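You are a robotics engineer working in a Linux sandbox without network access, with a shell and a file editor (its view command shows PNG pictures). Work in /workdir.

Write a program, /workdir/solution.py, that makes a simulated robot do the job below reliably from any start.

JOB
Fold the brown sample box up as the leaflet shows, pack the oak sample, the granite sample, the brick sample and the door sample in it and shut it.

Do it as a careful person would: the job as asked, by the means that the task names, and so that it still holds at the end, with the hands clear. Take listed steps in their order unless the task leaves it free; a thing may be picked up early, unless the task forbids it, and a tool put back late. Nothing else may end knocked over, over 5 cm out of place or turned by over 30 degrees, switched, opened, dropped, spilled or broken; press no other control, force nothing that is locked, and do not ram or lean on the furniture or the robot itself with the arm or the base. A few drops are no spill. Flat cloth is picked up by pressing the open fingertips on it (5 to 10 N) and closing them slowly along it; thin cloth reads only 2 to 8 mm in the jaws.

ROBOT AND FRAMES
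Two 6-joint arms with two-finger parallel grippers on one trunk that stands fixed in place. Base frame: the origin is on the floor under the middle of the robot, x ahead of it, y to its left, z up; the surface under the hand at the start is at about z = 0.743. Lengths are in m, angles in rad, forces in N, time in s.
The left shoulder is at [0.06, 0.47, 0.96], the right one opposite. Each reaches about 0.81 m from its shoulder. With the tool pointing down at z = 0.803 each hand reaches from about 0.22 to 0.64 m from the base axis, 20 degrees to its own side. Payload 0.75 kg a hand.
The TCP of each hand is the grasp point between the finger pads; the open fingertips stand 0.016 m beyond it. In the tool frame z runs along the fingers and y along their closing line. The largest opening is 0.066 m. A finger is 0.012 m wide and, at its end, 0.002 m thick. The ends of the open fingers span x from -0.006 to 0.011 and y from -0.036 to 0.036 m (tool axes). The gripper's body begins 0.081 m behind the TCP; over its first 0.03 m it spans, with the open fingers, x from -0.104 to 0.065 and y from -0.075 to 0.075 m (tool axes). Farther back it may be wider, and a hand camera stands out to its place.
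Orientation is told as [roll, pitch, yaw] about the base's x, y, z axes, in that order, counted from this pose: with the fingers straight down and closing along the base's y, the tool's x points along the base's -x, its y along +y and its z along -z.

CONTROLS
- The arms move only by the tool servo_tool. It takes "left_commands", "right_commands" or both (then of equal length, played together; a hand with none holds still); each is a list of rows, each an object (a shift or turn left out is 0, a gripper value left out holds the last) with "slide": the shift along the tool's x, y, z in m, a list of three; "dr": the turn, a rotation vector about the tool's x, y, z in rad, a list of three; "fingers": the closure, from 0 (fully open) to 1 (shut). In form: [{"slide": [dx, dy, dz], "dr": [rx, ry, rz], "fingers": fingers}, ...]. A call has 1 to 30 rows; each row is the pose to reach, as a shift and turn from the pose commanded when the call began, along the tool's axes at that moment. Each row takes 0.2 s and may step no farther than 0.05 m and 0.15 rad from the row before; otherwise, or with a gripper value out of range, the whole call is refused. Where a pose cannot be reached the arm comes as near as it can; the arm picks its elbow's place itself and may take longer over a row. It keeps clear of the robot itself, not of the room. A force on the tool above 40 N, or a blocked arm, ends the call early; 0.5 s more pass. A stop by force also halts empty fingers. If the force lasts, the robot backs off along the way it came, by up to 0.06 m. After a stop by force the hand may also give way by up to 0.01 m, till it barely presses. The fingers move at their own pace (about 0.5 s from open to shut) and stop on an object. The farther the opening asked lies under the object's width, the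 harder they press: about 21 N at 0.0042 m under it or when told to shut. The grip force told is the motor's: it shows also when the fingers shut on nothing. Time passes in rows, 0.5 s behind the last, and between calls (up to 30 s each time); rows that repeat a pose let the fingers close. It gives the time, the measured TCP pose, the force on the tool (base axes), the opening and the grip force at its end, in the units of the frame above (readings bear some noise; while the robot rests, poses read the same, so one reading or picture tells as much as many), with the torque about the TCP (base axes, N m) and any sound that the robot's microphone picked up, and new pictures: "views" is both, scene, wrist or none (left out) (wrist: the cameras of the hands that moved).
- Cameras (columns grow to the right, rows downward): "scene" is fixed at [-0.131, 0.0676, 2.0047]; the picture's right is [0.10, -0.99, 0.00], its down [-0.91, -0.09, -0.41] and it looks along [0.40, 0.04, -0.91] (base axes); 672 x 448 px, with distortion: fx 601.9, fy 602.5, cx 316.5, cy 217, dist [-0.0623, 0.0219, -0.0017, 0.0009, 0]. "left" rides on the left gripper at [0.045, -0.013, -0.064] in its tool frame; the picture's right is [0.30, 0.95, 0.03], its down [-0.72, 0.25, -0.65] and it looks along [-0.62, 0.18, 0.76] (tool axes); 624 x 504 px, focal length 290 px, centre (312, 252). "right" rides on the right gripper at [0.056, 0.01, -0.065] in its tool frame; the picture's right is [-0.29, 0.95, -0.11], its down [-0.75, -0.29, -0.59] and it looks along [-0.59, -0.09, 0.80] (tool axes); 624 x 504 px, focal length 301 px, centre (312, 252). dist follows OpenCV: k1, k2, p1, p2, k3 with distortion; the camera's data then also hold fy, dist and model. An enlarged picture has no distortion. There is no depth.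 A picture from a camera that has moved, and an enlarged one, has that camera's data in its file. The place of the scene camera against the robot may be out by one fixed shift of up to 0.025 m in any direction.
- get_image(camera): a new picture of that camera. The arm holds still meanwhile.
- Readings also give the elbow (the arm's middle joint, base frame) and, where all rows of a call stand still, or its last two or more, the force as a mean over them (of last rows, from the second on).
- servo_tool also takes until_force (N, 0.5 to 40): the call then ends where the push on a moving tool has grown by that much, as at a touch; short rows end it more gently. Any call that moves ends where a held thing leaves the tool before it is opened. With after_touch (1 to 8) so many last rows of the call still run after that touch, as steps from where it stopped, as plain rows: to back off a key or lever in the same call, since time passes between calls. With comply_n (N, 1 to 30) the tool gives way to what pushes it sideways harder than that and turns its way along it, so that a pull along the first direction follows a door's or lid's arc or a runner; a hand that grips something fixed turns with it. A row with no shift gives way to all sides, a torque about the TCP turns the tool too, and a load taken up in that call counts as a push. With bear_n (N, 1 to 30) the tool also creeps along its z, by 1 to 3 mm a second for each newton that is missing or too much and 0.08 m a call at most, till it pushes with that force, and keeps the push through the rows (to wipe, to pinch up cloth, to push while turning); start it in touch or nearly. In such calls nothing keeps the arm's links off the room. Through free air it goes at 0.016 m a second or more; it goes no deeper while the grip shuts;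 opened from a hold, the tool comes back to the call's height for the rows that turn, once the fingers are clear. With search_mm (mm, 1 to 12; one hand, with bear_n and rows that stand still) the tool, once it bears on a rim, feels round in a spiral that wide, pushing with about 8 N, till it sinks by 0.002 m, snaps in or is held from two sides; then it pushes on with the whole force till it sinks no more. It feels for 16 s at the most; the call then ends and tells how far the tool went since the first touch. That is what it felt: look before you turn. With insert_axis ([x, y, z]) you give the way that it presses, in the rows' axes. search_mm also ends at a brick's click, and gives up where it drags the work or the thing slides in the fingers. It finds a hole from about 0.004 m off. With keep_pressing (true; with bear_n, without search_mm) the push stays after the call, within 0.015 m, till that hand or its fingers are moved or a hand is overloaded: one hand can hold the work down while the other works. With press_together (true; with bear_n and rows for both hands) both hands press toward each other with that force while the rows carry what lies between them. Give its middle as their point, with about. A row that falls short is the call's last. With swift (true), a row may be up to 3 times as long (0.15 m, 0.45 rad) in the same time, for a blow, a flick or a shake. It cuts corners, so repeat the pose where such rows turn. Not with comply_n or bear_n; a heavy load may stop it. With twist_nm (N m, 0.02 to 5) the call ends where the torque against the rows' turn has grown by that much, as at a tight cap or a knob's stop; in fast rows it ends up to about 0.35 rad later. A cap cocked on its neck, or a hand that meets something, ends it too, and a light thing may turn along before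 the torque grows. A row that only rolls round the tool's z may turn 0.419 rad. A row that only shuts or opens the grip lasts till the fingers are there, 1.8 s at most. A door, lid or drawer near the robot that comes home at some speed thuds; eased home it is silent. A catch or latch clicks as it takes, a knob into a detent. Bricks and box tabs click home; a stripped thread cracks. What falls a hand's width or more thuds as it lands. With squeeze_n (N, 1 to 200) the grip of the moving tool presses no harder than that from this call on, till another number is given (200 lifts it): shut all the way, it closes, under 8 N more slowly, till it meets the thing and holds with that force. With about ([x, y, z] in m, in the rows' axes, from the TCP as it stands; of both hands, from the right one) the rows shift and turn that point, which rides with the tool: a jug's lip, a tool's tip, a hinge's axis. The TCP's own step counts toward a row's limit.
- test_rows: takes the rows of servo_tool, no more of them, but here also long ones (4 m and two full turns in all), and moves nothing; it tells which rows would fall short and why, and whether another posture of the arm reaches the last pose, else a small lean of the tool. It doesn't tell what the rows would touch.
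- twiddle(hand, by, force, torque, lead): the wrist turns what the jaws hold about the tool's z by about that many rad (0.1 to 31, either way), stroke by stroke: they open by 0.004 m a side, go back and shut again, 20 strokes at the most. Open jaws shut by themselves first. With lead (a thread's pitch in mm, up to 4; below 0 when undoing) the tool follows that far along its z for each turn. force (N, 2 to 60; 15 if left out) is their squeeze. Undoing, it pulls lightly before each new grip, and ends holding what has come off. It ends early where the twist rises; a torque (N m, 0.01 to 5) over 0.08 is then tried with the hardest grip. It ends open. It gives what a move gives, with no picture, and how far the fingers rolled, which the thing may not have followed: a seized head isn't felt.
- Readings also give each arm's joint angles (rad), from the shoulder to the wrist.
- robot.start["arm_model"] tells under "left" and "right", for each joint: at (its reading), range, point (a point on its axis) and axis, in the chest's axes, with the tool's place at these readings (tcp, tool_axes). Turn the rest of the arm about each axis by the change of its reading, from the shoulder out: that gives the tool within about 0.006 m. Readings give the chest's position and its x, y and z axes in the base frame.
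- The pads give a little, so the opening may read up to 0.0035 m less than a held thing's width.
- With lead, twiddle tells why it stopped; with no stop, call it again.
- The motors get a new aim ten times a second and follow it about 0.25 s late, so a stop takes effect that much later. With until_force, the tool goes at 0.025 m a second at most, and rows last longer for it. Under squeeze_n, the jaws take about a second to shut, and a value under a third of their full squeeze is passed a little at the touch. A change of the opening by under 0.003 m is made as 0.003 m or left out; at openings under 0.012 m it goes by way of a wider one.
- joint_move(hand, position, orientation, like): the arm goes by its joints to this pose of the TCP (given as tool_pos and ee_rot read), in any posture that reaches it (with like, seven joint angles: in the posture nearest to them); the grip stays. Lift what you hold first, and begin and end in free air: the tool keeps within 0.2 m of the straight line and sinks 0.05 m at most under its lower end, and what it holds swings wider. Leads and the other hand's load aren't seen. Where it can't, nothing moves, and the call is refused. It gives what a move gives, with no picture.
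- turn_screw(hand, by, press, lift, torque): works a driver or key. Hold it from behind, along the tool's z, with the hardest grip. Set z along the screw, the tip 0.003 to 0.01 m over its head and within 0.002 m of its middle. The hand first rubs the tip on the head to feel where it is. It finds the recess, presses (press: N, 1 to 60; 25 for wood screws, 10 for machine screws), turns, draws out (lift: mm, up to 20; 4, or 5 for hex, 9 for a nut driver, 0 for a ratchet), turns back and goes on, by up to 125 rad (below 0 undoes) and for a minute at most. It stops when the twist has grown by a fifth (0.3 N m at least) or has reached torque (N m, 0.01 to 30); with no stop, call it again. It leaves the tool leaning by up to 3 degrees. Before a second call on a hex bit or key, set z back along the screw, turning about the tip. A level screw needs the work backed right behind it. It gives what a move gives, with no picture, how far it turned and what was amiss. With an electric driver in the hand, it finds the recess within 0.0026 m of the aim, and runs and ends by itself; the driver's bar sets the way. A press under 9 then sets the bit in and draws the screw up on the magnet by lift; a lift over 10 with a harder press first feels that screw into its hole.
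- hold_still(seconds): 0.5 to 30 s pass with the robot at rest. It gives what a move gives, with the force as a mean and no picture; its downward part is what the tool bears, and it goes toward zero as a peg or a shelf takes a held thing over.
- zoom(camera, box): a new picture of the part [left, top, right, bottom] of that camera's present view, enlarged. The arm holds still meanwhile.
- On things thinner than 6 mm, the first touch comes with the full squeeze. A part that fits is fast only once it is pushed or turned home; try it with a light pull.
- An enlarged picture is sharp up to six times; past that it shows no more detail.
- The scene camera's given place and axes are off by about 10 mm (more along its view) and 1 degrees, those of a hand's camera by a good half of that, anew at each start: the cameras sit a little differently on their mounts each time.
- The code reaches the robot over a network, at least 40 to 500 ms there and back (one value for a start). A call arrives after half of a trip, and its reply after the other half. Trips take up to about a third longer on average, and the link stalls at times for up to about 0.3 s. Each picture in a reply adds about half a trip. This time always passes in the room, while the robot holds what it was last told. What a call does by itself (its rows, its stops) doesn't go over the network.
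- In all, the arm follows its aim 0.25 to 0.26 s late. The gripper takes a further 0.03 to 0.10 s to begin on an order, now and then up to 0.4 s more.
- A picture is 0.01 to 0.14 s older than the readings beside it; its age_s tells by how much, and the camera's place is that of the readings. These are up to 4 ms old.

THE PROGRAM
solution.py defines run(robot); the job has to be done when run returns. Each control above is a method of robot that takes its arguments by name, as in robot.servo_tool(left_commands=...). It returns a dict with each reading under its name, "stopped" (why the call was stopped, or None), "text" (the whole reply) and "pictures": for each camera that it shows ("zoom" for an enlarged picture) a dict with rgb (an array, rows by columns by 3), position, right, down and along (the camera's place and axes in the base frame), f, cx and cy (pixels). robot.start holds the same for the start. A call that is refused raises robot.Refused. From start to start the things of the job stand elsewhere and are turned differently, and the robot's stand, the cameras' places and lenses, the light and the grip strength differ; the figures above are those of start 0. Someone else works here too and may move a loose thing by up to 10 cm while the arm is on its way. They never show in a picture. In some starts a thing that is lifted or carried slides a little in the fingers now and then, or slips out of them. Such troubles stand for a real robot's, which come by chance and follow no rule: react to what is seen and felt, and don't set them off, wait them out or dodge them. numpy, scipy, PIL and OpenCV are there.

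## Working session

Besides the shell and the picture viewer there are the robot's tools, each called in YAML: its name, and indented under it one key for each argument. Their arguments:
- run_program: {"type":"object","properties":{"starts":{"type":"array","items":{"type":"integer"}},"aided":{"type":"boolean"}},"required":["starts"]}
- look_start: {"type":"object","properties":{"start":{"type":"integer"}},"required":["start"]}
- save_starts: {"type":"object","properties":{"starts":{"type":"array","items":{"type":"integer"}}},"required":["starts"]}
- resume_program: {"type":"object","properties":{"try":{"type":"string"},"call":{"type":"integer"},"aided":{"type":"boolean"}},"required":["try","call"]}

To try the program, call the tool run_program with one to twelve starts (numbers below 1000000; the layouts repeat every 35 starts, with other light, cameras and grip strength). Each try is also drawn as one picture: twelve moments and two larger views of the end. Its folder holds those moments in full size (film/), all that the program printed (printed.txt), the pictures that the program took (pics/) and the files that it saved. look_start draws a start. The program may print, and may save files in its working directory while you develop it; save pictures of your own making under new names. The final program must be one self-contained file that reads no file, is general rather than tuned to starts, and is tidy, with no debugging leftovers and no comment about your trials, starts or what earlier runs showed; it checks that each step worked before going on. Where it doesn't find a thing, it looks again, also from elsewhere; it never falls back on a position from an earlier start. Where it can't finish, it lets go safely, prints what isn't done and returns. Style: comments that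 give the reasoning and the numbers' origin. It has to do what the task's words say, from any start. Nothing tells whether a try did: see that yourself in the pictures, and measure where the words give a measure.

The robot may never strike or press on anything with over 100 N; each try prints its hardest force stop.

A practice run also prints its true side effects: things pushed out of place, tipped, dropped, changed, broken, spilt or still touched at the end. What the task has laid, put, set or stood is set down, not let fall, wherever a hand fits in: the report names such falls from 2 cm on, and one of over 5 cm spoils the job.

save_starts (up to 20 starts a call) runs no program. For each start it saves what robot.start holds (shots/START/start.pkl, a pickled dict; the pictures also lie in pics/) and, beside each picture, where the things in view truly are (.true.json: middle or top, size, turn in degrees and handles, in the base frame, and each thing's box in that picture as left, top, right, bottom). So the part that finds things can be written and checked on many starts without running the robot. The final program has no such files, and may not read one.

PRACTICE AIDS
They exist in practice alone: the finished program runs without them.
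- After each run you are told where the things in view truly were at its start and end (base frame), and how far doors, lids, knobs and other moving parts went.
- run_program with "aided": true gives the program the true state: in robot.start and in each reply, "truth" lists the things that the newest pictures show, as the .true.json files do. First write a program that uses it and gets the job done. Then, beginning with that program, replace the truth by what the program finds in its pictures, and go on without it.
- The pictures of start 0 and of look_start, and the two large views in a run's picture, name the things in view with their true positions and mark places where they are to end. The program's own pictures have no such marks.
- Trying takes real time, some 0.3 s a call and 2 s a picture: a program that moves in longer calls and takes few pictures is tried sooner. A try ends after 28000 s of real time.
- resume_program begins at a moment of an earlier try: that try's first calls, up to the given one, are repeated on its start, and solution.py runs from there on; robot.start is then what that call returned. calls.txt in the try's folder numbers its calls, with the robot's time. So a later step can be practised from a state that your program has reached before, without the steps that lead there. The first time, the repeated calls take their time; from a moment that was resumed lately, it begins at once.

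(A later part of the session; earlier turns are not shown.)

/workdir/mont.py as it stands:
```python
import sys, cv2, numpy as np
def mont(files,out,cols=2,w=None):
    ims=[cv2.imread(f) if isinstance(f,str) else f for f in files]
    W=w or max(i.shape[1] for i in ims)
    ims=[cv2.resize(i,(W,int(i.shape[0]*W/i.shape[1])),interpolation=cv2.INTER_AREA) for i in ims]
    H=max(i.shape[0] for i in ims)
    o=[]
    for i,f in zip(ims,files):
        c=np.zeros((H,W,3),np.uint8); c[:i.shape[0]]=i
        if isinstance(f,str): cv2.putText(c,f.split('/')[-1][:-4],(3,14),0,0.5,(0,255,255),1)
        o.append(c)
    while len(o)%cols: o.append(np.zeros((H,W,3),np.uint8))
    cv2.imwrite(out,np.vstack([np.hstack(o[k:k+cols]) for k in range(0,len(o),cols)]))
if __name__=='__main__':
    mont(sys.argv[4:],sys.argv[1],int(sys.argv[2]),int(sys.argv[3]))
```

View /workdir/tmp/a.png

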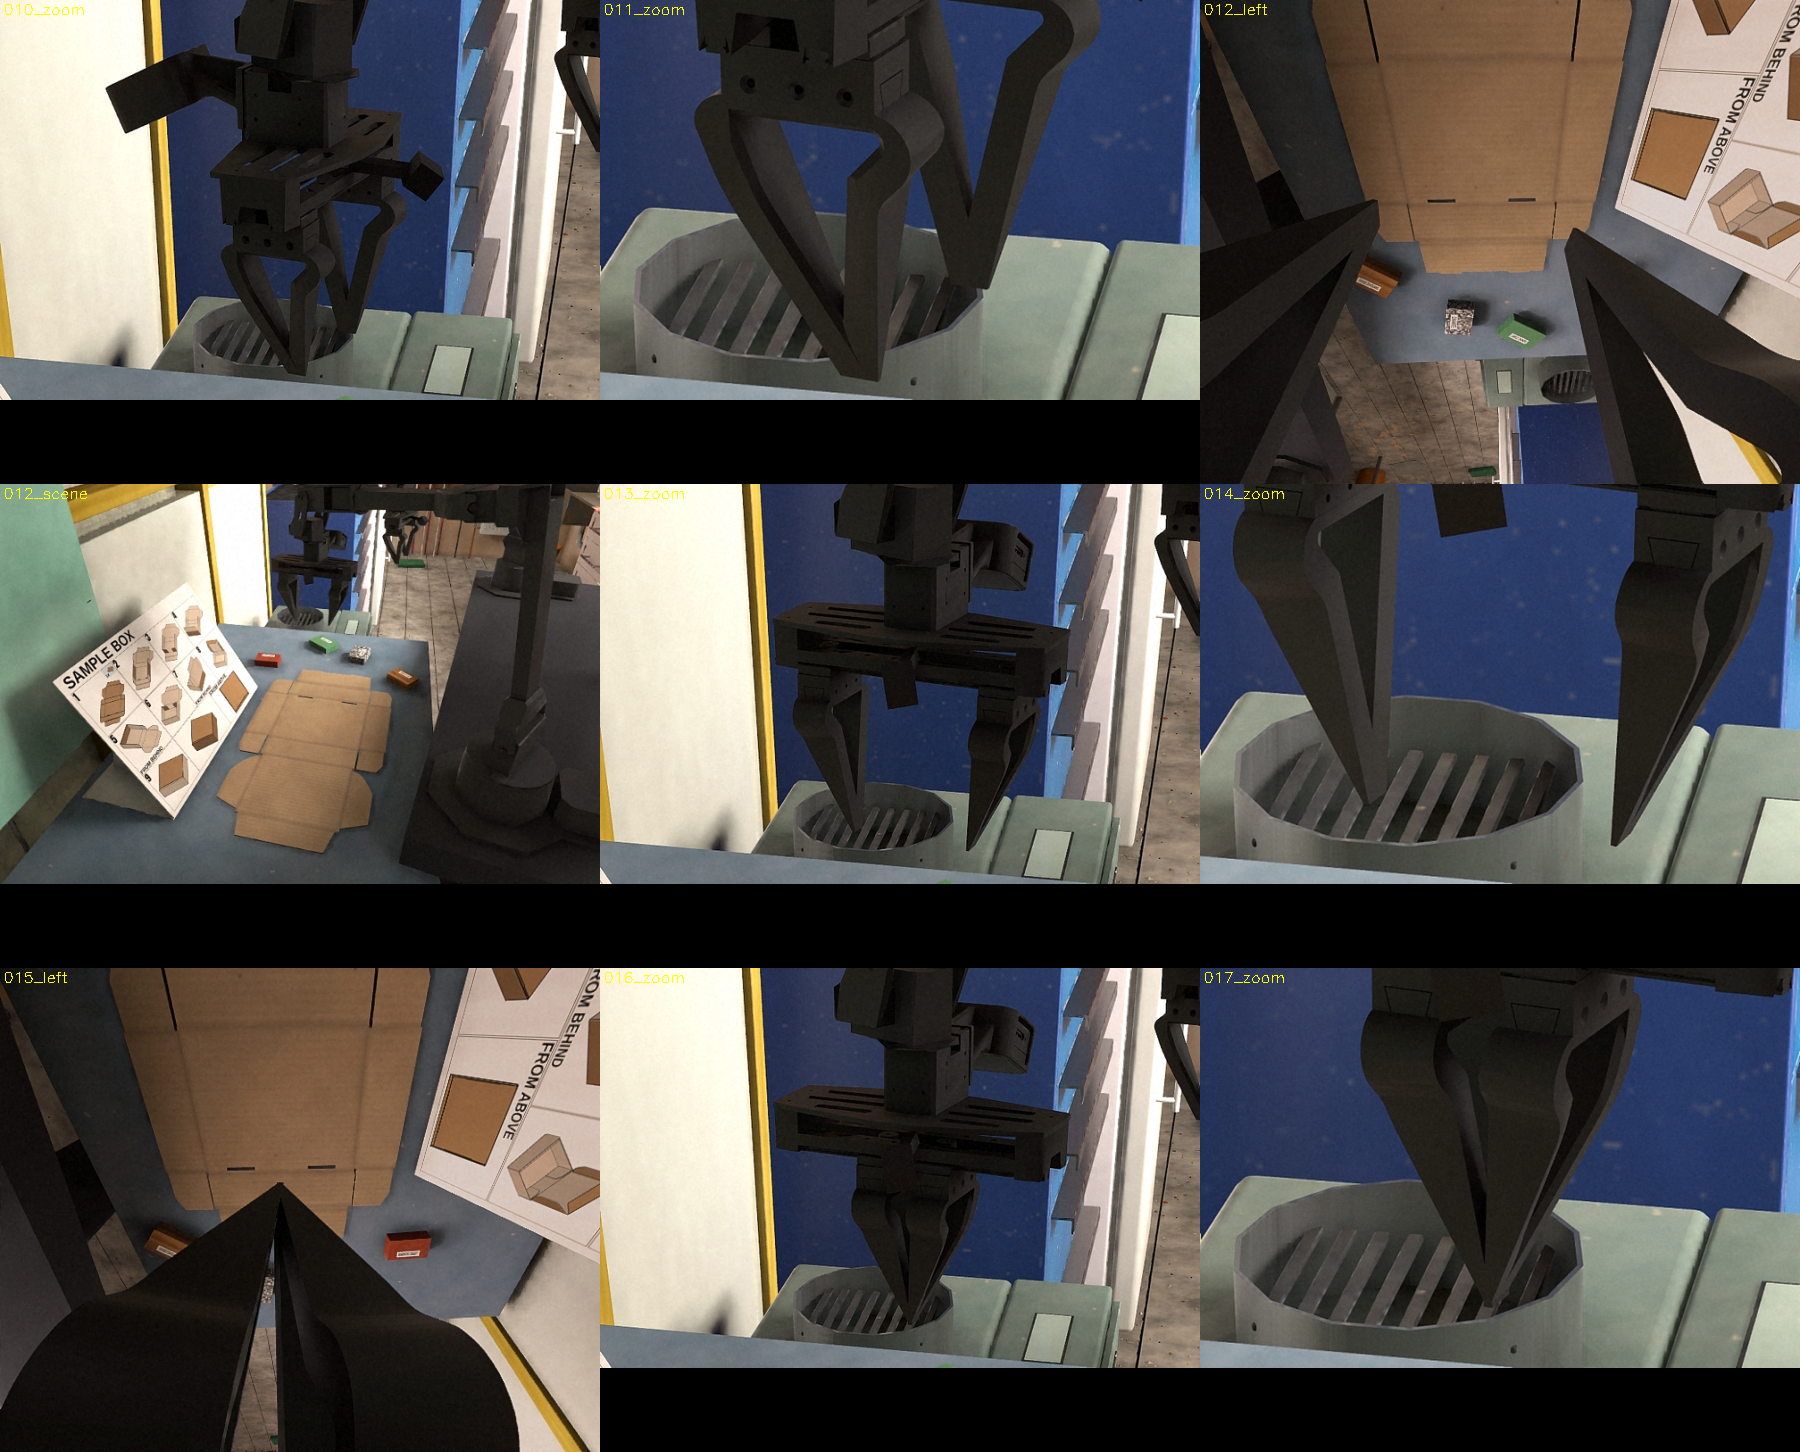

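```bash
cd /workdir; cat > tmp/rect.py <<'E'
import json,numpy as np,cv2
def load(p):
    c=json.load(open(p+'.json')); c={k:(np.array(v) if isinstance(v,list) else v) for k,v in c.items()}; c['rgb']=cv2.imread(p+'.png'); return c
def proj(c,P):
    d=P-c['position']; z=d@c['along']; return np.stack([c['cx']+c['f']*(d@c['right'])/z,c['cy']+c['f']*(d@c['down'])/z],-1)
a=np.radians(9.25); C=np.array([0.4234,0.291,0.7425]); R=np.array([[np.cos(a),-np.sin(a),0],[np.sin(a),np.cos(a),0],[0,0,1]])
s=3
xs=np.arange(-190*s,190*s)/s/1000; ys=np.arange(-240*s,380*s)/s/1000
Y,X=np.meshgrid(ys,xs); P=np.stack([X,Y,0*X],-1)@R.T+C
acc=np.zeros(X.shape+(3,)); W=np.zeros(X.shape)
for i in range(1,10):
    c=load(f'runs/003_start10/pics/{i:03d}_zoom'); uv=proj(c,P).astype(np.float32)-0.5
    im=cv2.remap(c['rgb'],uv[...,0],uv[...,1],cv2.INTER_LINEAR).astype(float)
    w=np.clip(np.minimum(np.minimum(uv[...,0],670-uv[...,0]),np.minimum(uv[...,1],446-uv[...,1])),0,40)*(0.01 if i==1 else 1)
    acc+=im*w[...,None]; W+=w
im=(acc/np.maximum(W,1e-9)[...,None]).astype(np.uint8)
cv2.imwrite('tmp/rect0.png',im)
E
python3 tmp/rect.py
```

```text
(no output)
```

View /workdir/tmp/rect0.png

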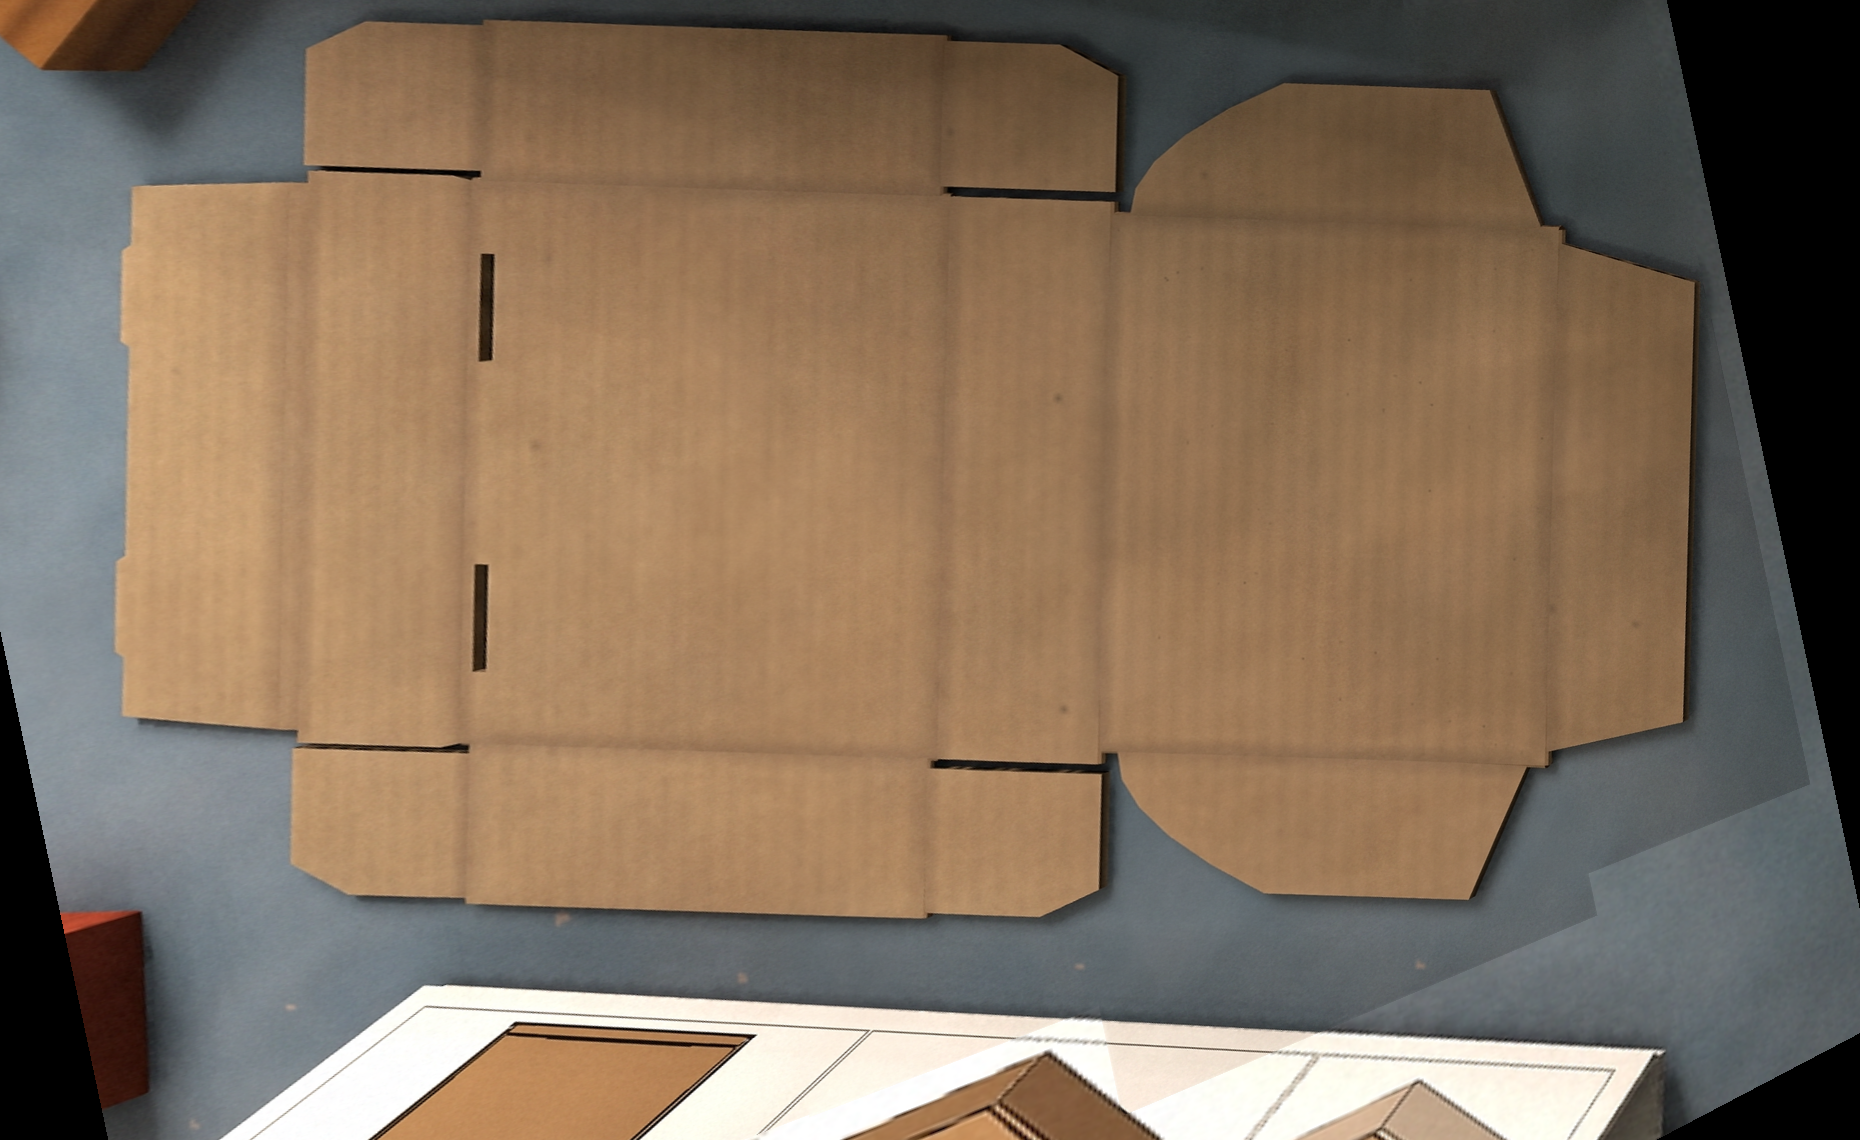

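```bash
cd /workdir; python3 - <<'E'
import numpy as np,cv2
src=np.array([(484,19),(947,35),(466,903),(927,918),(1114,201),(1103,765),(309,170),(297,743)],float)
dst=np.array([(-152,-78.4),(-152,78.4),(152,-78.4),(152,78.4),(-96.8,136.6),(96.8,136.6),(-98.2,-136.5),(98.2,-136.5)],float)
H,_=cv2.findHomography(src,dst)
f=lambda p: np.round(cv2.perspectiveTransform(np.array(p,float)[None],H)[0],1).tolist()
print(f(src))
print('inner',f([(133,186),(131,244),(122,250),(120,340),(129,346),(125,555),(116,561),(115,651),(123,657),(122,716),(297,730),(308,182)]))
print('ear',f([(306,48),(365,21),(484,25),(304,165),(291,862),(349,894),(466,898),(293,748),(1060,44),(1118,74),(1116,191),(1040,917),(1100,888),(1102,773),(947,41)]))
print('slot',f([(481,254),(494,254),(492,360),(479,361),(475,564),(488,565),(486,670),(472,671)]))
print('wing',f([(1131,212),(1136,187),(1155,160),(1185,135),(1228,108),(1283,83),(1490,90),(1541,226),(1560,227),(1118,753),(1122,780),(1140,807),(1170,835),(1212,864),(1265,893),(1469,899),(1526,767),(1547,767)]))
print('tuck',f([(1562,243),(1695,281),(1684,722),(1549,751)]))
s=3
A=np.array([[0,s,220*s],[s,0,170*s],[0,0,1]])
im=cv2.warpPerspective(cv2.imread('tmp/rect0.png'),A@H,(590*s,340*s))
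cv2.imwrite('tmp/rect1.png',im)
E
```

```text
[[-152.0, -78.3], [-151.9, 78.5], [151.7, -78.3], [151.8, 78.2], [-96.9, 136.3], [97.1, 136.9], [-98.3, -136.5], [98.5, -136.6]]
inner [[-90.7, -195.8], [-70.9, -196.1], [-68.7, -199.1], [-37.8, -199.2], [-35.9, -196.1], [35.9, -196.1], [38.0, -199.1], [69.0, -198.8], [70.9, -196.1], [91.2, -196.0], [94.1, -136.7], [-94.1, -136.7]]
ear [[-140.0, -138.3], [-149.9, -118.5], [-150.0, -78.3], [-99.9, -138.2], [139.5, -137.9], [149.9, -118.0], [150.0, -78.3], [100.3, -138.0], [-150.2, 116.9], [-140.6, 136.7], [-100.4, 136.9], [150.2, 116.6], [139.5, 136.8], [99.9, 136.6], [-149.9, 78.5]]
slot [[-71.4, -77.7], [-71.6, -73.3], [-35.2, -73.3], [-34.7, -77.7], [35.0, -77.6], [35.2, -73.2], [71.3, -73.1], [71.8, -77.9]]
wing [[-93.4, 142.2], [-102.0, 143.7], [-111.5, 149.9], [-120.4, 159.9], [-130.2, 174.3], [-139.4, 192.8], [-139.4, 263.1], [-93.3, 281.5], [-93.2, 288.0], [92.8, 141.9], [102.1, 143.5], [111.2, 149.8], [120.5, 160.2], [130.0, 174.7], [139.4, 192.9], [139.2, 262.4], [93.1, 280.8], [92.9, 287.9]]
tuck [[-87.7, 288.8], [-76.2, 334.4], [75.8, 334.2], [87.3, 288.5]]
```

```bash
mkdir -p /workdir/dev; cd /workdir; cat > dev/kin.py <<'E'
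import numpy as np, cv2, json, pickle, os
from scipy.spatial.transform import Rotation as Rot
DOWN=np.diag([-1.,1.,-1.])
def rot(axis,a):
    axis=np.asarray(axis,float); return cv2.Rodrigues(axis/np.linalg.norm(axis)*a)[0]
def rotv(v): return cv2.Rodrigues(np.asarray(v,float))[0]
def logv(R): return Rot.from_matrix(R).as_rotvec()
X,Y,Z=np.eye(3)
def pose(R=np.eye(3),p=(0,0,0)):
    T=np.eye(4); T[:3,:3]=R; T[:3,3]=p; return T
def inv(T): return pose(T[:3,:3].T,-T[:3,:3].T@T[:3,3])
def app(T,P): return np.asarray(P,float)@T[:3,:3].T+T[:3,3]
def unit(v): v=np.asarray(v,float); return v/np.linalg.norm(v)
def read_pose(r,h): return pose(Rot.from_euler('xyz',r[h+'_ee_rot']).as_matrix()@DOWN,r[h+'_tool_pos'])
SH={'left':np.array([0.06,0.4698,0.96]),'right':np.array([0.06,-0.4702,0.96])}
L1=np.hypot(0.05955,0.3); A1=np.arctan2(0.05955,0.3); L2=0.3; L3=0.19974
TOOL0=np.array([[0,0,1.],[0,1,0],[-1,0,0]])
LO=np.array([-3.054,-1.815,-1.337,-3.054,-1.832,-3.054]); HI=np.array([3.054,1.2217,1.73,3.054,2.199,3.054])
# own joint convention: waist +z, shoulder +y, elbow +y (0: forearm square to upper arm's long part), roll +x, pitch +y, roll +x
def chain(h,q):
    R1=rot(Z,q[0]); R2=R1@rot(Y,q[1]); e=SH[h]+R2@[0.05955,0,0.3]; R3=R2@rot(Y,q[2]); w=e+R3[:,0]*L2
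    R4=R3@rot(X,q[3]); R5=R4@rot(Y,q[4]); R6=R5@rot(X,q[5])
    return pose(R6@TOOL0,w+R6[:,0]*L3),np.array([SH[h],SH[h],e,w,w,w]),np.array([Z,R1[:,1],R1[:,1],R3[:,0],R4[:,1],R5[:,0]])
def fk(h,q): return chain(h,q)[0]
def ik(h,T,near=None):
    w=T[:3,3]-L3*T[:3,2]-SH[h]; q0=np.arctan2(w[1],w[0]); r=np.hypot(w[0],w[1]); d=np.linalg.norm(w)
    if d>L1+L2-0.001 or d<0.05: return None
    a=np.arccos((L1*L1+d*d-L2*L2)/(2*L1*d)); b=np.arccos((L1*L1+L2*L2-d*d)/(2*L1*L2))
    q1=np.arctan2(r,w[2])-a-A1; q2=np.pi/2-b+A1
    M=(rot(Z,q0)@rot(Y,q1+q2)).T@T[:3,:3]@TOOL0.T
    q4=np.arccos(np.clip(M[0,0],-1,1)); q3=np.arctan2(M[1,0],-M[2,0]); q5=np.arctan2(M[0,1],M[0,2])
    q=np.array([q0,q1,q2,q3,q4,q5])
    if near is not None:
        f=np.array([q0,q1,q2,q3-np.sign(q3)*np.pi,-q4,q5-np.sign(q5)*np.pi])
        if np.abs(f-near)[3:5].sum()<np.abs(q-near)[3:5].sum(): return f
    return q
def between(A,B,s): return pose(A[:3,:3]@rotv(s*logv(A[:3,:3].T@B[:3,:3])),A[:3,3]+s*(B[:3,3]-A[:3,3]))
def line(A,B,step=0.03,turn=0.12):
    n=int(np.ceil(max(np.linalg.norm(B[:3,3]-A[:3,3])/step,np.linalg.norm(logv(A[:3,:3].T@B[:3,:3]))/turn,1e-9)))
    return [between(A,B,(k+1)/n) for k in range(n)]
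E
python3 - <<'E'
import sys; sys.path.insert(0,'dev')
from kin import *
np.set_printoptions(precision=4,suppress=True,linewidth=200)
for i in range(20):
    s=pickle.load(open(f'shots/{i}/start.pkl','rb'))
    for h in SH:
        T=read_pose(s,h); q=ik(h,T); m=s['arm_model'][h]
        c=s['pictures'][h]; C=inv(T)@pose(np.stack([c['right'],c['down'],c['along']],1),c['position'])
        if i<3: print(q-np.delete(m['at'],2)*[1 if h=='right' else -1,1,1,1 if h=='right' else -1,1,1 if h=='right' else -1],np.abs(fk(h,q)-T).max(), s['chest position'])
        print(i,h[0],T[:3,3],C[:3,3],C[:3,2],C[:3,0],c['f'],c['rgb'].shape,c.get('dist'))
    c=s['pictures']['scene']; print('    ',c['position'],c['f'],c['rgb'].shape,c.get('model'),c.get('dist'))
E
```

```text
[ 0.0001 -0.0011 -1.5692  0.0006 -0.0014 -0.0008] 2.220446049250313e-16 [0.0, -0.0002, 0.96]
0 l [0.3207 0.1485 1.0625] [ 0.0452 -0.0138 -0.0642] [-0.6233  0.176   0.7618] [0.3007 0.9534 0.0258] 290.3 (504, 624, 3) None
[-0.0003  0.0008 -1.5719  0.001  -0.0001  0.0012] 1.7520707107365752e-16 [0.0, -0.0002, 0.96]
0 r [ 0.3321 -0.1174  1.0159] [ 0.0569  0.0113 -0.0655] [-0.594  -0.0885  0.7995] [-0.2864  0.9521 -0.1075] 301.1 (504, 624, 3) None
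     [-0.131   0.0676  2.0047] 601.9 (448, 672, 3) radial [-0.0623  0.0219 -0.0017  0.0009  0.    ]
[-0.     -0.0009 -1.5694 -0.     -0.0013  0.0005] 2.220446049250313e-16 [0.0001, -0.0001, 0.9601]
1 l [0.3435 0.0774 0.9662] [ 0.0535 -0.0084 -0.0619] [-0.6214  0.1168  0.7748] [0.2784 0.9572 0.079 ] 340.1 (504, 624, 3) None
[ 0.0001 -0.0006 -1.5704  0.0001 -0.0011  0.0026] 2.220446049250313e-16 [0.0001, -0.0001, 0.9601]
1 r [ 0.3971 -0.2696  1.0191] [ 0.054   0.0193 -0.0673] [-0.6045 -0.0986  0.7904] [-0.2659  0.9604 -0.0837] 288.4 (504, 624, 3) None
     [0.0944 0.7834 1.3351] 509.3 (448, 672, 3) radial [-0.0317  0.0038  0.0009  0.0002  0.    ]
[ 0.0013 -0.0004 -1.5704 -0.0008 -0.     -0.0004] 3.3306690738754696e-16 [0.0001, 0.0001, 0.9599]
2 l [0.4512 0.2752 0.9791] [ 0.05   -0.0168 -0.0665] [-0.5854  0.1755  0.7915] [0.2972 0.9548 0.008 ] 302.3 (504, 624, 3) None
[ 0.0005  0.0012 -1.5729  0.0005  0.0003  0.0017] 4.440892098500626e-16 [0.0001, 0.0001, 0.9599]
2 r [ 0.344  -0.0746  1.0072] [ 0.0475  0.0077 -0.063 ] [-0.5583 -0.2102  0.8026] [-0.3649  0.9309 -0.0099] 291.8 (504, 624, 3) None
     [ 0.0919 -0.3016  1.5979] 501.2 (448, 672, 3) radial [-0.0439  0.0204  0.0015 -0.0011  0.    ]
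3 l [0.3801 0.3203 0.9803] [ 0.0481 -0.0126 -0.0663] [-0.5679  0.1757  0.8041] [0.3374 0.9408 0.0328] 335.2 (504, 624, 3) None
3 r [ 0.3457 -0.0694  1.0108] [ 0.0506  0.0162 -0.066 ] [-0.5908 -0.2009  0.7814] [-0.2266  0.9708  0.0783] 290.4 (504, 624, 3) None
     [0.1074 1.1304 1.7463] 572.7 (448, 672, 3) radial [-0.0679  0.0311  0.0011 -0.0013  0.    ]
4 l [0.3775 0.1774 1.0037] [ 0.0534 -0.0124 -0.0635] [-0.5236  0.1247  0.8427] [0.2899 0.9563 0.0385] 299.9 (504, 624, 3) None
4 r [ 0.3843 -0.1592  0.9658] [ 0.051   0.0156 -0.0665] [-0.5956 -0.2277  0.7704] [-0.281   0.9575  0.0657] 341.0 (504, 624, 3) None
     [-0.373   1.1456  2.042 ] 590.1 (448, 672, 3) radial [-0.0799  0.0337  0.0016 -0.0004  0.    ]
5 l [0.3147 0.3958 1.0018] [ 0.0458 -0.0137 -0.0622] [-0.6028  0.1337  0.7866] [0.2589 0.9653 0.0344] 299.1 (504, 624, 3) None
5 r [0.2871 0.0152 0.9433] [ 0.0449  0.0125 -0.0639] [-0.6015 -0.182   0.778 ] [-0.3402  0.9393 -0.0433] 295.1 (504, 624, 3) None
     [-0.1164  0.0467  1.4705] 382.4 (448, 672, 3) radial [-0.0707  0.0179 -0.0002  0.0008  0.    ]
6 l [0.3186 0.1521 1.0314] [ 0.0539 -0.0144 -0.0681] [-0.5353  0.1423  0.8326] [ 0.1771  0.9827 -0.0542] 307.9 (504, 624, 3) None
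6 r [ 0.3163 -0.1551  1.0357] [ 0.0495  0.0134 -0.0623] [-0.5802 -0.1979  0.7901] [-0.3267  0.9451 -0.0032] 351.3 (504, 624, 3) None
     [0.0132 0.8197 1.3445] 523.8 (448, 672, 3) radial [-0.0762  0.0211 -0.0003 -0.0015  0.    ]
7 l [0.4065 0.273  1.0349] [ 0.0511 -0.0148 -0.063 ] [-0.6115  0.1871  0.7687] [0.3067 0.9518 0.0123] 353.0 (504, 624, 3) None
7 r [ 0.4012 -0.1085  0.9652] [ 0.0466  0.0112 -0.0656] [-0.5835 -0.2193  0.782 ] [-0.2929  0.9549  0.0493] 356.1 (504, 624, 3) None
     [ 0.1159 -0.261   1.6289] 422.4 (448, 672, 3) radial [-0.0878  0.0315 -0.0009  0.0006  0.    ]
8 l [0.3407 0.0901 1.0423] [ 0.049  -0.0065 -0.0649] [-0.5308  0.1624  0.8318] [ 0.2249  0.9733 -0.0467] 290.2 (504, 624, 3) None
8 r [ 0.3137 -0.1621  1.0589] [ 0.0471  0.0164 -0.0662] [-0.519  -0.1782  0.836 ] [-0.2945  0.9554  0.0208] 294.3 (504, 624, 3) None
     [0.0786 1.1824 1.5546] 584.2 (448, 672, 3) radial [-0.0834  0.0232  0.0014  0.0007  0.    ]
9 l [0.3203 0.1502 1.0578] [ 0.0444 -0.0158 -0.0624] [-0.5919  0.0884  0.8011] [0.2717 0.9576 0.0951] 302.8 (504, 624, 3) None
9 r [ 0.333  -0.1135  0.9795] [ 0.0515  0.016  -0.0662] [-0.5246 -0.1073  0.8445] [-0.3152  0.9459 -0.0756] 318.0 (504, 624, 3) None
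     [ 0.0732 -0.3315  1.545 ] 567.0 (448, 672, 3) radial [-0.0815  0.0031  0.0013 -0.0006  0.    ]
10 l [0.4276 0.3195 1.0123] [ 0.0554 -0.0103 -0.0656] [-0.5907  0.143   0.7942] [ 0.1857  0.9819 -0.0386] 291.1 (504, 624, 3) None
10 r [ 0.3502 -0.0422  1.029 ] [ 0.0518  0.0083 -0.0651] [-0.5841 -0.1792  0.7917] [-0.3344  0.9419 -0.0335] 364.5 (504, 624, 3) None
     [0.1573 0.9834 1.3317] 482.8 (448, 672, 3) radial [-0.0576  0.0215 -0.0011  0.0003  0.    ]
11 l [0.3834 0.1633 0.968 ] [ 0.0561 -0.0085 -0.0665] [-0.6231  0.139   0.7696] [ 0.1832  0.9827 -0.0292] 297.6 (504, 624, 3) None
11 r [ 0.3159 -0.1585  1.0644] [ 0.0481  0.0183 -0.0654] [-0.6038 -0.1092  0.7896] [-0.2218  0.9745 -0.0349] 348.4 (504, 624, 3) None
     [0.3917 0.7766 1.4176] 418.1 (448, 672, 3) radial [-0.0622  0.0199 -0.0017 -0.0009  0.    ]
12 l [0.3861 0.4433 0.9689] [ 0.0452 -0.0191 -0.0638] [-0.6057  0.1325  0.7846] [ 0.1933  0.9811 -0.0165] 363.5 (504, 624, 3) None
12 r [ 0.2875 -0.0027  1.0001] [ 0.0482  0.0191 -0.0671] [-0.6397 -0.1372  0.7564] [-0.3021  0.9497 -0.0831] 293.6 (504, 624, 3) None
     [ 0.1471 -0.2138  1.5444] 578.4 (448, 672, 3) radial [-0.0717  0.0252  0.001   0.0013  0.    ]
13 l [0.3718 0.2577 1.0109] [ 0.0505 -0.0076 -0.0656] [-0.6424  0.1483  0.7518] [0.2963 0.9529 0.0651] 346.3 (504, 624, 3) None
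13 r [ 0.3338 -0.1134  1.0206] [ 0.0467  0.014  -0.062 ] [-0.5943 -0.1043  0.7975] [-0.2818  0.9557 -0.0849] 343.6 (504, 624, 3) None
     [0.1615 0.8391 1.5629] 474.7 (448, 672, 3) radial [-0.0807  0.0181  0.0008  0.0013  0.    ]
14 l [0.3658 0.1998 1.011 ] [ 0.0495 -0.0195 -0.0674] [-0.5479  0.1092  0.8294] [0.2307 0.9727 0.0242] 349.9 (504, 624, 3) None
14 r [ 0.3401 -0.0913  1.0287] [ 0.0481  0.0161 -0.0619] [-0.5264 -0.1274  0.8406] [-0.2745  0.9613 -0.0262] 347.5 (504, 624, 3) None
     [0.1879 0.8419 1.5251] 507.2 (448, 672, 3) radial [-0.0851  0.0326  0.0013  0.001   0.    ]
15 l [0.3277 0.1316 1.0538] [ 0.0512 -0.0183 -0.065 ] [-0.5951  0.21    0.7757] [0.3411 0.94   0.0072] 299.1 (504, 624, 3) None
15 r [ 0.3306 -0.1195  1.0194] [ 0.0445  0.0194 -0.0643] [-0.5893 -0.1035  0.8013] [-0.2338  0.9712 -0.0464] 313.2 (504, 624, 3) None
     [0.2532 0.8805 1.3886] 431.0 (448, 672, 3) radial [-0.055   0.0183  0.0008  0.0001  0.    ]
16 l [0.3465 0.2329 1.0584] [ 0.0505 -0.0097 -0.0628] [-0.5341  0.1425  0.8334] [0.3093 0.9503 0.0356] 331.6 (504, 624, 3) None
16 r [ 0.2807 -0.0656  1.0517] [ 0.0571  0.0113 -0.067 ] [-0.6125 -0.1761  0.7707] [-0.2503  0.968   0.0221] 301.9 (504, 624, 3) None
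     [ 0.1546 -0.6055  1.7705] 578.4 (448, 672, 3) radial [-0.0743  0.0229 -0.001  -0.0002  0.    ]
17 l [0.3792 0.1733 0.9816] [ 0.055  -0.0158 -0.0653] [-0.5166  0.1547  0.8421] [0.2965 0.955  0.0065] 364.7 (504, 624, 3) None
17 r [ 0.3136 -0.1611  1.061 ] [ 0.0446  0.0167 -0.0638] [-0.5937 -0.0958  0.7989] [-0.2394  0.9689 -0.0617] 320.5 (504, 624, 3) None
     [0.0782 0.825  1.3647] 441.3 (448, 672, 3) radial [-0.0149  0.0197  0.0002  0.001   0.    ]
18 l [0.2761 0.0834 1.0636] [ 0.0465 -0.0111 -0.0652] [-0.6125  0.0926  0.7851] [ 0.1354  0.9907 -0.0112] 289.0 (504, 624, 3) None
18 r [ 0.3652 -0.2015  1.0369] [ 0.0517  0.0157 -0.0644] [-0.6197 -0.1249  0.7749] [-0.2254  0.974  -0.0233] 355.3 (504, 624, 3) None
     [0.1952 0.7493 1.4877] 433.4 (448, 672, 3) radial [-0.0865  0.0209 -0.0001  0.001   0.    ]
19 l [0.4002 0.3398 1.0544] [ 0.0559 -0.0194 -0.0682] [-0.6069  0.1092  0.7873] [ 0.1562  0.9876 -0.0166] 347.9 (504, 624, 3) None
19 r [ 0.288  -0.0193  1.0613] [ 0.0553  0.0212 -0.0671] [-0.5285 -0.1297  0.839 ] [-0.2242  0.9745  0.0094] 351.1 (504, 624, 3) None
     [0.0715 0.9057 1.4373] 441.6 (448, 672, 3) radial [-0.0214  0.0118  0.0004 -0.0005  0.    ]
```

```bash
cd /workdir; sed -i 's/-1.815,-1.337/-1.815,-1.536/; s/1.2217,1.73,/1.2217,1.536,/' dev/kin.py; cat > dev/bot0.py <<'E'
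from kin import *
np.set_printoptions(precision=4,suppress=True,linewidth=200)
class Bot:
    def __init__(s,robot):
        s.robot=robot; s.r=robot.start; s.log=[]
        s.cmd={h:read_pose(s.r,h) for h in SH}
        s.keep(s.r,'start')
    def keep(s,r,name):
        if 'left_tool_pos' in r: s.r=r
        e={k:v for k,v in r.items() if k!='pictures'}; e['call']=name; e['cmd']={h:s.cmd[h].copy() for h in SH}; e['read']={h:read_pose(s.r,h) for h in SH}
        e['pictures']={c:{k:(v if k!='rgb' else cv2.imencode('.png',v)[1]) for k,v in p.items()} for c,p in r.get('pictures',{}).items()}
        s.log.append(e); return r
    def save(s): pickle.dump(s.log,open('log.pkl','wb'))
    def jump(s,h,T):
        r=s.robot.joint_move(hand=h,position=T[:3,3].tolist(),orientation=Rot.from_matrix(T[:3,:3]@DOWN).as_euler('xyz').tolist())
        s.cmd[h]=T.copy(); return s.keep(r,'jump')
    def play(s,paths,grip={},**kw):
        n=max(len(p) for p in paths.values())
        for k in range(0,n,30):
            a={}
            for h,p in paths.items():
                p=(p+[p[-1]]*(n-len(p)))[k:k+30]; I=inv(s.cmd[h]); rows=[]
                for j,T in enumerate(p):
                    D=I@T; row={'slide':D[:3,3].tolist(),'dr':logv(D[:3,:3]).tolist()}
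                    if h in grip: row['fingers']=float(grip[h] if np.isscalar(grip[h]) else grip[h][min(k+j,len(grip[h])-1)])
                    rows.append(row)
                a[h+'_commands']=rows; s.cmd[h]=p[-1].copy()
            r=s.keep(s.robot.servo_tool(**a,**{q:v for q,v in kw.items() if q!='views' or k+30>=n}),'servo')
            if r['stopped']: print('STOP',r['t'],r['stopped']); break
        return r
    def go(s,h,T,step=0.03,turn=0.12,grip=None,hold=0,**kw):
        return s.play({h:line(s.cmd[h],T,step,turn)+[T]*hold},{} if grip is None else {h:grip},**kw)
    def pic(s,c): return s.keep(s.robot.get_image(camera=c),'pic')
    def zoom(s,c,box): return s.keep(s.robot.zoom(camera=c,box=[int(b) for b in box]),'zoom')
def truth_box(r):
    T={o['name']:o for o in r['truth']}; b=T['brown sample box']; c=np.array(b['centre']); a=np.radians(b['yaw'])
    return pose(rot(Z,a),[c[0],c[1],b['foot_top_z'][0]])
E
cat > solution.py <<'E'
import sys; sys.path.insert(0,'/workdir/dev')
from bot0 import *
def run(robot):
    b=Bot(robot); B=truth_box(robot.start); rng=np.random.default_rng(1)
    try:
        b.jump('right',pose(DOWN,[0.33,-0.35,1.0]))
        for h in ('left','right'):
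            b.jump(h,pose(DOWN,[0.36,0.25 if h=='left' else -0.2,0.98]))
            k=0
            while k<(22 if h=='left' else 12):
                p=app(B,[rng.uniform(-0.08,0.08),rng.uniform(-0.15,0.25) if h=='left' else rng.uniform(-0.2,0),rng.uniform(0.06,0.2)])
                tilt=rotv([rng.uniform(-0.5,0.5),rng.uniform(-0.5,0.1),0]) if h=='left' else rotv([rng.uniform(0.2,0.8),rng.uniform(-0.5,0.1),0])
                T=pose(tilt@rot(Z,rng.uniform(-2.2,1.2) if h=='left' else rng.uniform(0,2.5))@DOWN,p)
                q=ik(h,T)
                if q is None or (q<LO+.1).any() or (q>HI-.1).any() or q[4]<0.25 or p[0]<0.3: continue
                qs=[ik(h,t) for t in line(b.cmd[h],T)]
                if any(x is None or x[4]<0.2 or (x<LO).any() or (x>HI).any() for x in qs): continue
                b.go(h,T,hold=2,views='wrist',grip=0 if k%4 else 1); k+=1
            b.go(h,pose(DOWN,[0.33,0.5 if h=='left' else -0.3,1.0]))
    finally: b.save()
E
```

```text
(no output)
```

run_program:
  starts: [11]
  aided: true

```text
start 11: the program ran to its end; ended at 117 s after 39 calls; force stops 0; side effects: none; picture: runs/004_start11/film.png
truly, at the start (base frame, m): brown sample box middle [0.407, 0.134, 0.733], turned 0.0 degrees; oak sample middle [0.626, -0.083, 0.742], turned 39.0 degrees; brown sample box inside top [0.407, 0.135, 0.734], turned 0.0 degrees; granite sample middle [0.425, -0.229, 0.742], turned -29.0 degrees; brick sample middle [0.386, -0.139, 0.741], turned -52.0 degrees; door sample middle [0.524, -0.229, 0.74], turned -112.0 degrees; brown sample box back wall middle [0.406, 0.243, 0.733], turned to -0.0 degrees (shut 90.0, open 0.0); brown sample box left side middle [0.282, 0.133, 0.733], turned to 0.0 degrees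 (shut 90.0, open 0.0); brown sample box left back ear middle [0.282, 0.241, 0.733], turned to 0.0 degrees (shut 90.0, open 0.0); brown sample box front wall middle [0.407, 0.024, 0.733], turned to -0.0 degrees (shut 90.0, open 0.0); brown sample box right side middle [0.531, 0.134, 0.733], turned to 0.0 degrees (shut 90.0, open 0.0); brown sample box right back ear middle [0.53, 0.241, 0.733], turned to 0.0 degrees (shut 90.0, open 0.0); brown sample box wall top middle [0.407, -0.007, 0.733], turned to -0.0 degrees (shut 90.0, open 0.0); brown sample box left front ear middle [0.283, 0.026, 0.733], turned to -0.0 degrees (shut 90.0, open 0.0); brown sample box lid middle [0.406, 0.347, 0.733], turned to 0.0 degrees (shut 90.0, open 0.0); brown sample box right front ear middle [0.531, 0.026, 0.733], turned to -0.0 degrees (shut 90.0, open 0.0)
truly, at the end (base frame, m): brown sample box middle [0.407, 0.134, 0.733], turned 0.0 degrees; oak sample middle [0.626, -0.083, 0.742], turned 39.0 degrees; brown sample box inside top [0.407, 0.135, 0.734], turned 0.0 degrees; granite sample middle [0.425, -0.229, 0.742], turned -29.0 degrees; brick sample middle [0.386, -0.139, 0.741], turned -52.0 degrees; door sample middle [0.524, -0.229, 0.74], turned -112.0 degrees; brown sample box lid flap middle [0.406, 0.446, 0.733], turned to 0.0 degrees (shut 90.0, open 0.0); brown sample box left lid wing middle [0.293, 0.35, 0.733], turned to 0.0 degrees (shut 90.0, open 0.0); brown sample box lid middle [0.406, 0.347, 0.733], turned to 0.0 degrees (shut 90.0, open 0.0); brown sample box right lid wing middle [0.519, 0.351, 0.733], turned to 0.0 degrees (shut 90.0, open 0.0); brown sample box back wall middle [0.406, 0.243, 0.733], turned to -0.0 degrees (shut 90.0, open 0.0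); brown sample box inner wall middle [0.407, -0.037, 0.733], turned to -0.0 degrees (shut 90.0, open 0.0); brown sample box wall top middle [0.407, -0.007, 0.733], turned to -0.0 degrees (shut 90.0, open 0.0); brown sample box left front ear middle [0.283, 0.026, 0.733], turned to -0.0 degrees (shut 90.0, open 0.0); brown sample box right back ear middle [0.53, 0.241, 0.733], turned to 0.0 degrees (shut 90.0, open 0.0); brown sample box front wall middle [0.407, 0.024, 0.733], turned to -0.0 degrees (shut 90.0, open 0.0)
truly, parts that move: brown sample box back wall turns from 90 (shut) to 0 (open) degrees: -0 at the start, -0 to -0 on the way, -0 at the end; brown sample box left side turns from 90 (shut) to 0 (open) degrees: 0 at the start, 0 to 0 on the way, 0 at the end; brown sample box left back ear turns from 90 (shut) to 0 (open) degrees: 0 at the start, 0 to 0 on the way, 0 at the end; brown sample box front wall turns from 90 (shut) to 0 (open) degrees: -0 at the start, -0 to -0 on the way, -0 at the end; brown sample box right side turns from 90 (shut) to 0 (open) degrees: 0 at the start, 0 to 0 on the way, 0 at the end; brown sample box right back ear turns from 90 (shut) to 0 (open) degrees: 0 at the start, 0 to 0 on the way, 0 at the end; brown sample box wall top turns from 90 (shut) to 0 (open) degrees: -0 at the start, -0 to -0 on the way, -0 at the end; brown sample box left front ear turns from 90 (shut) to 0 (open) degrees: -0 at the start, -0 to -0 on the way, -0 at the end
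```

```bash
cd /workdir; ls runs/004_start11; P=runs/004_start11/pics; python3 mont.py tmp/a.png 6 300 $(ls $P/*.png | grep -v 000_ | awk 'NR%2==0')
```

```text
calls.txt
film
film.png
log.pkl
pics
printed.txt
solution.py
```

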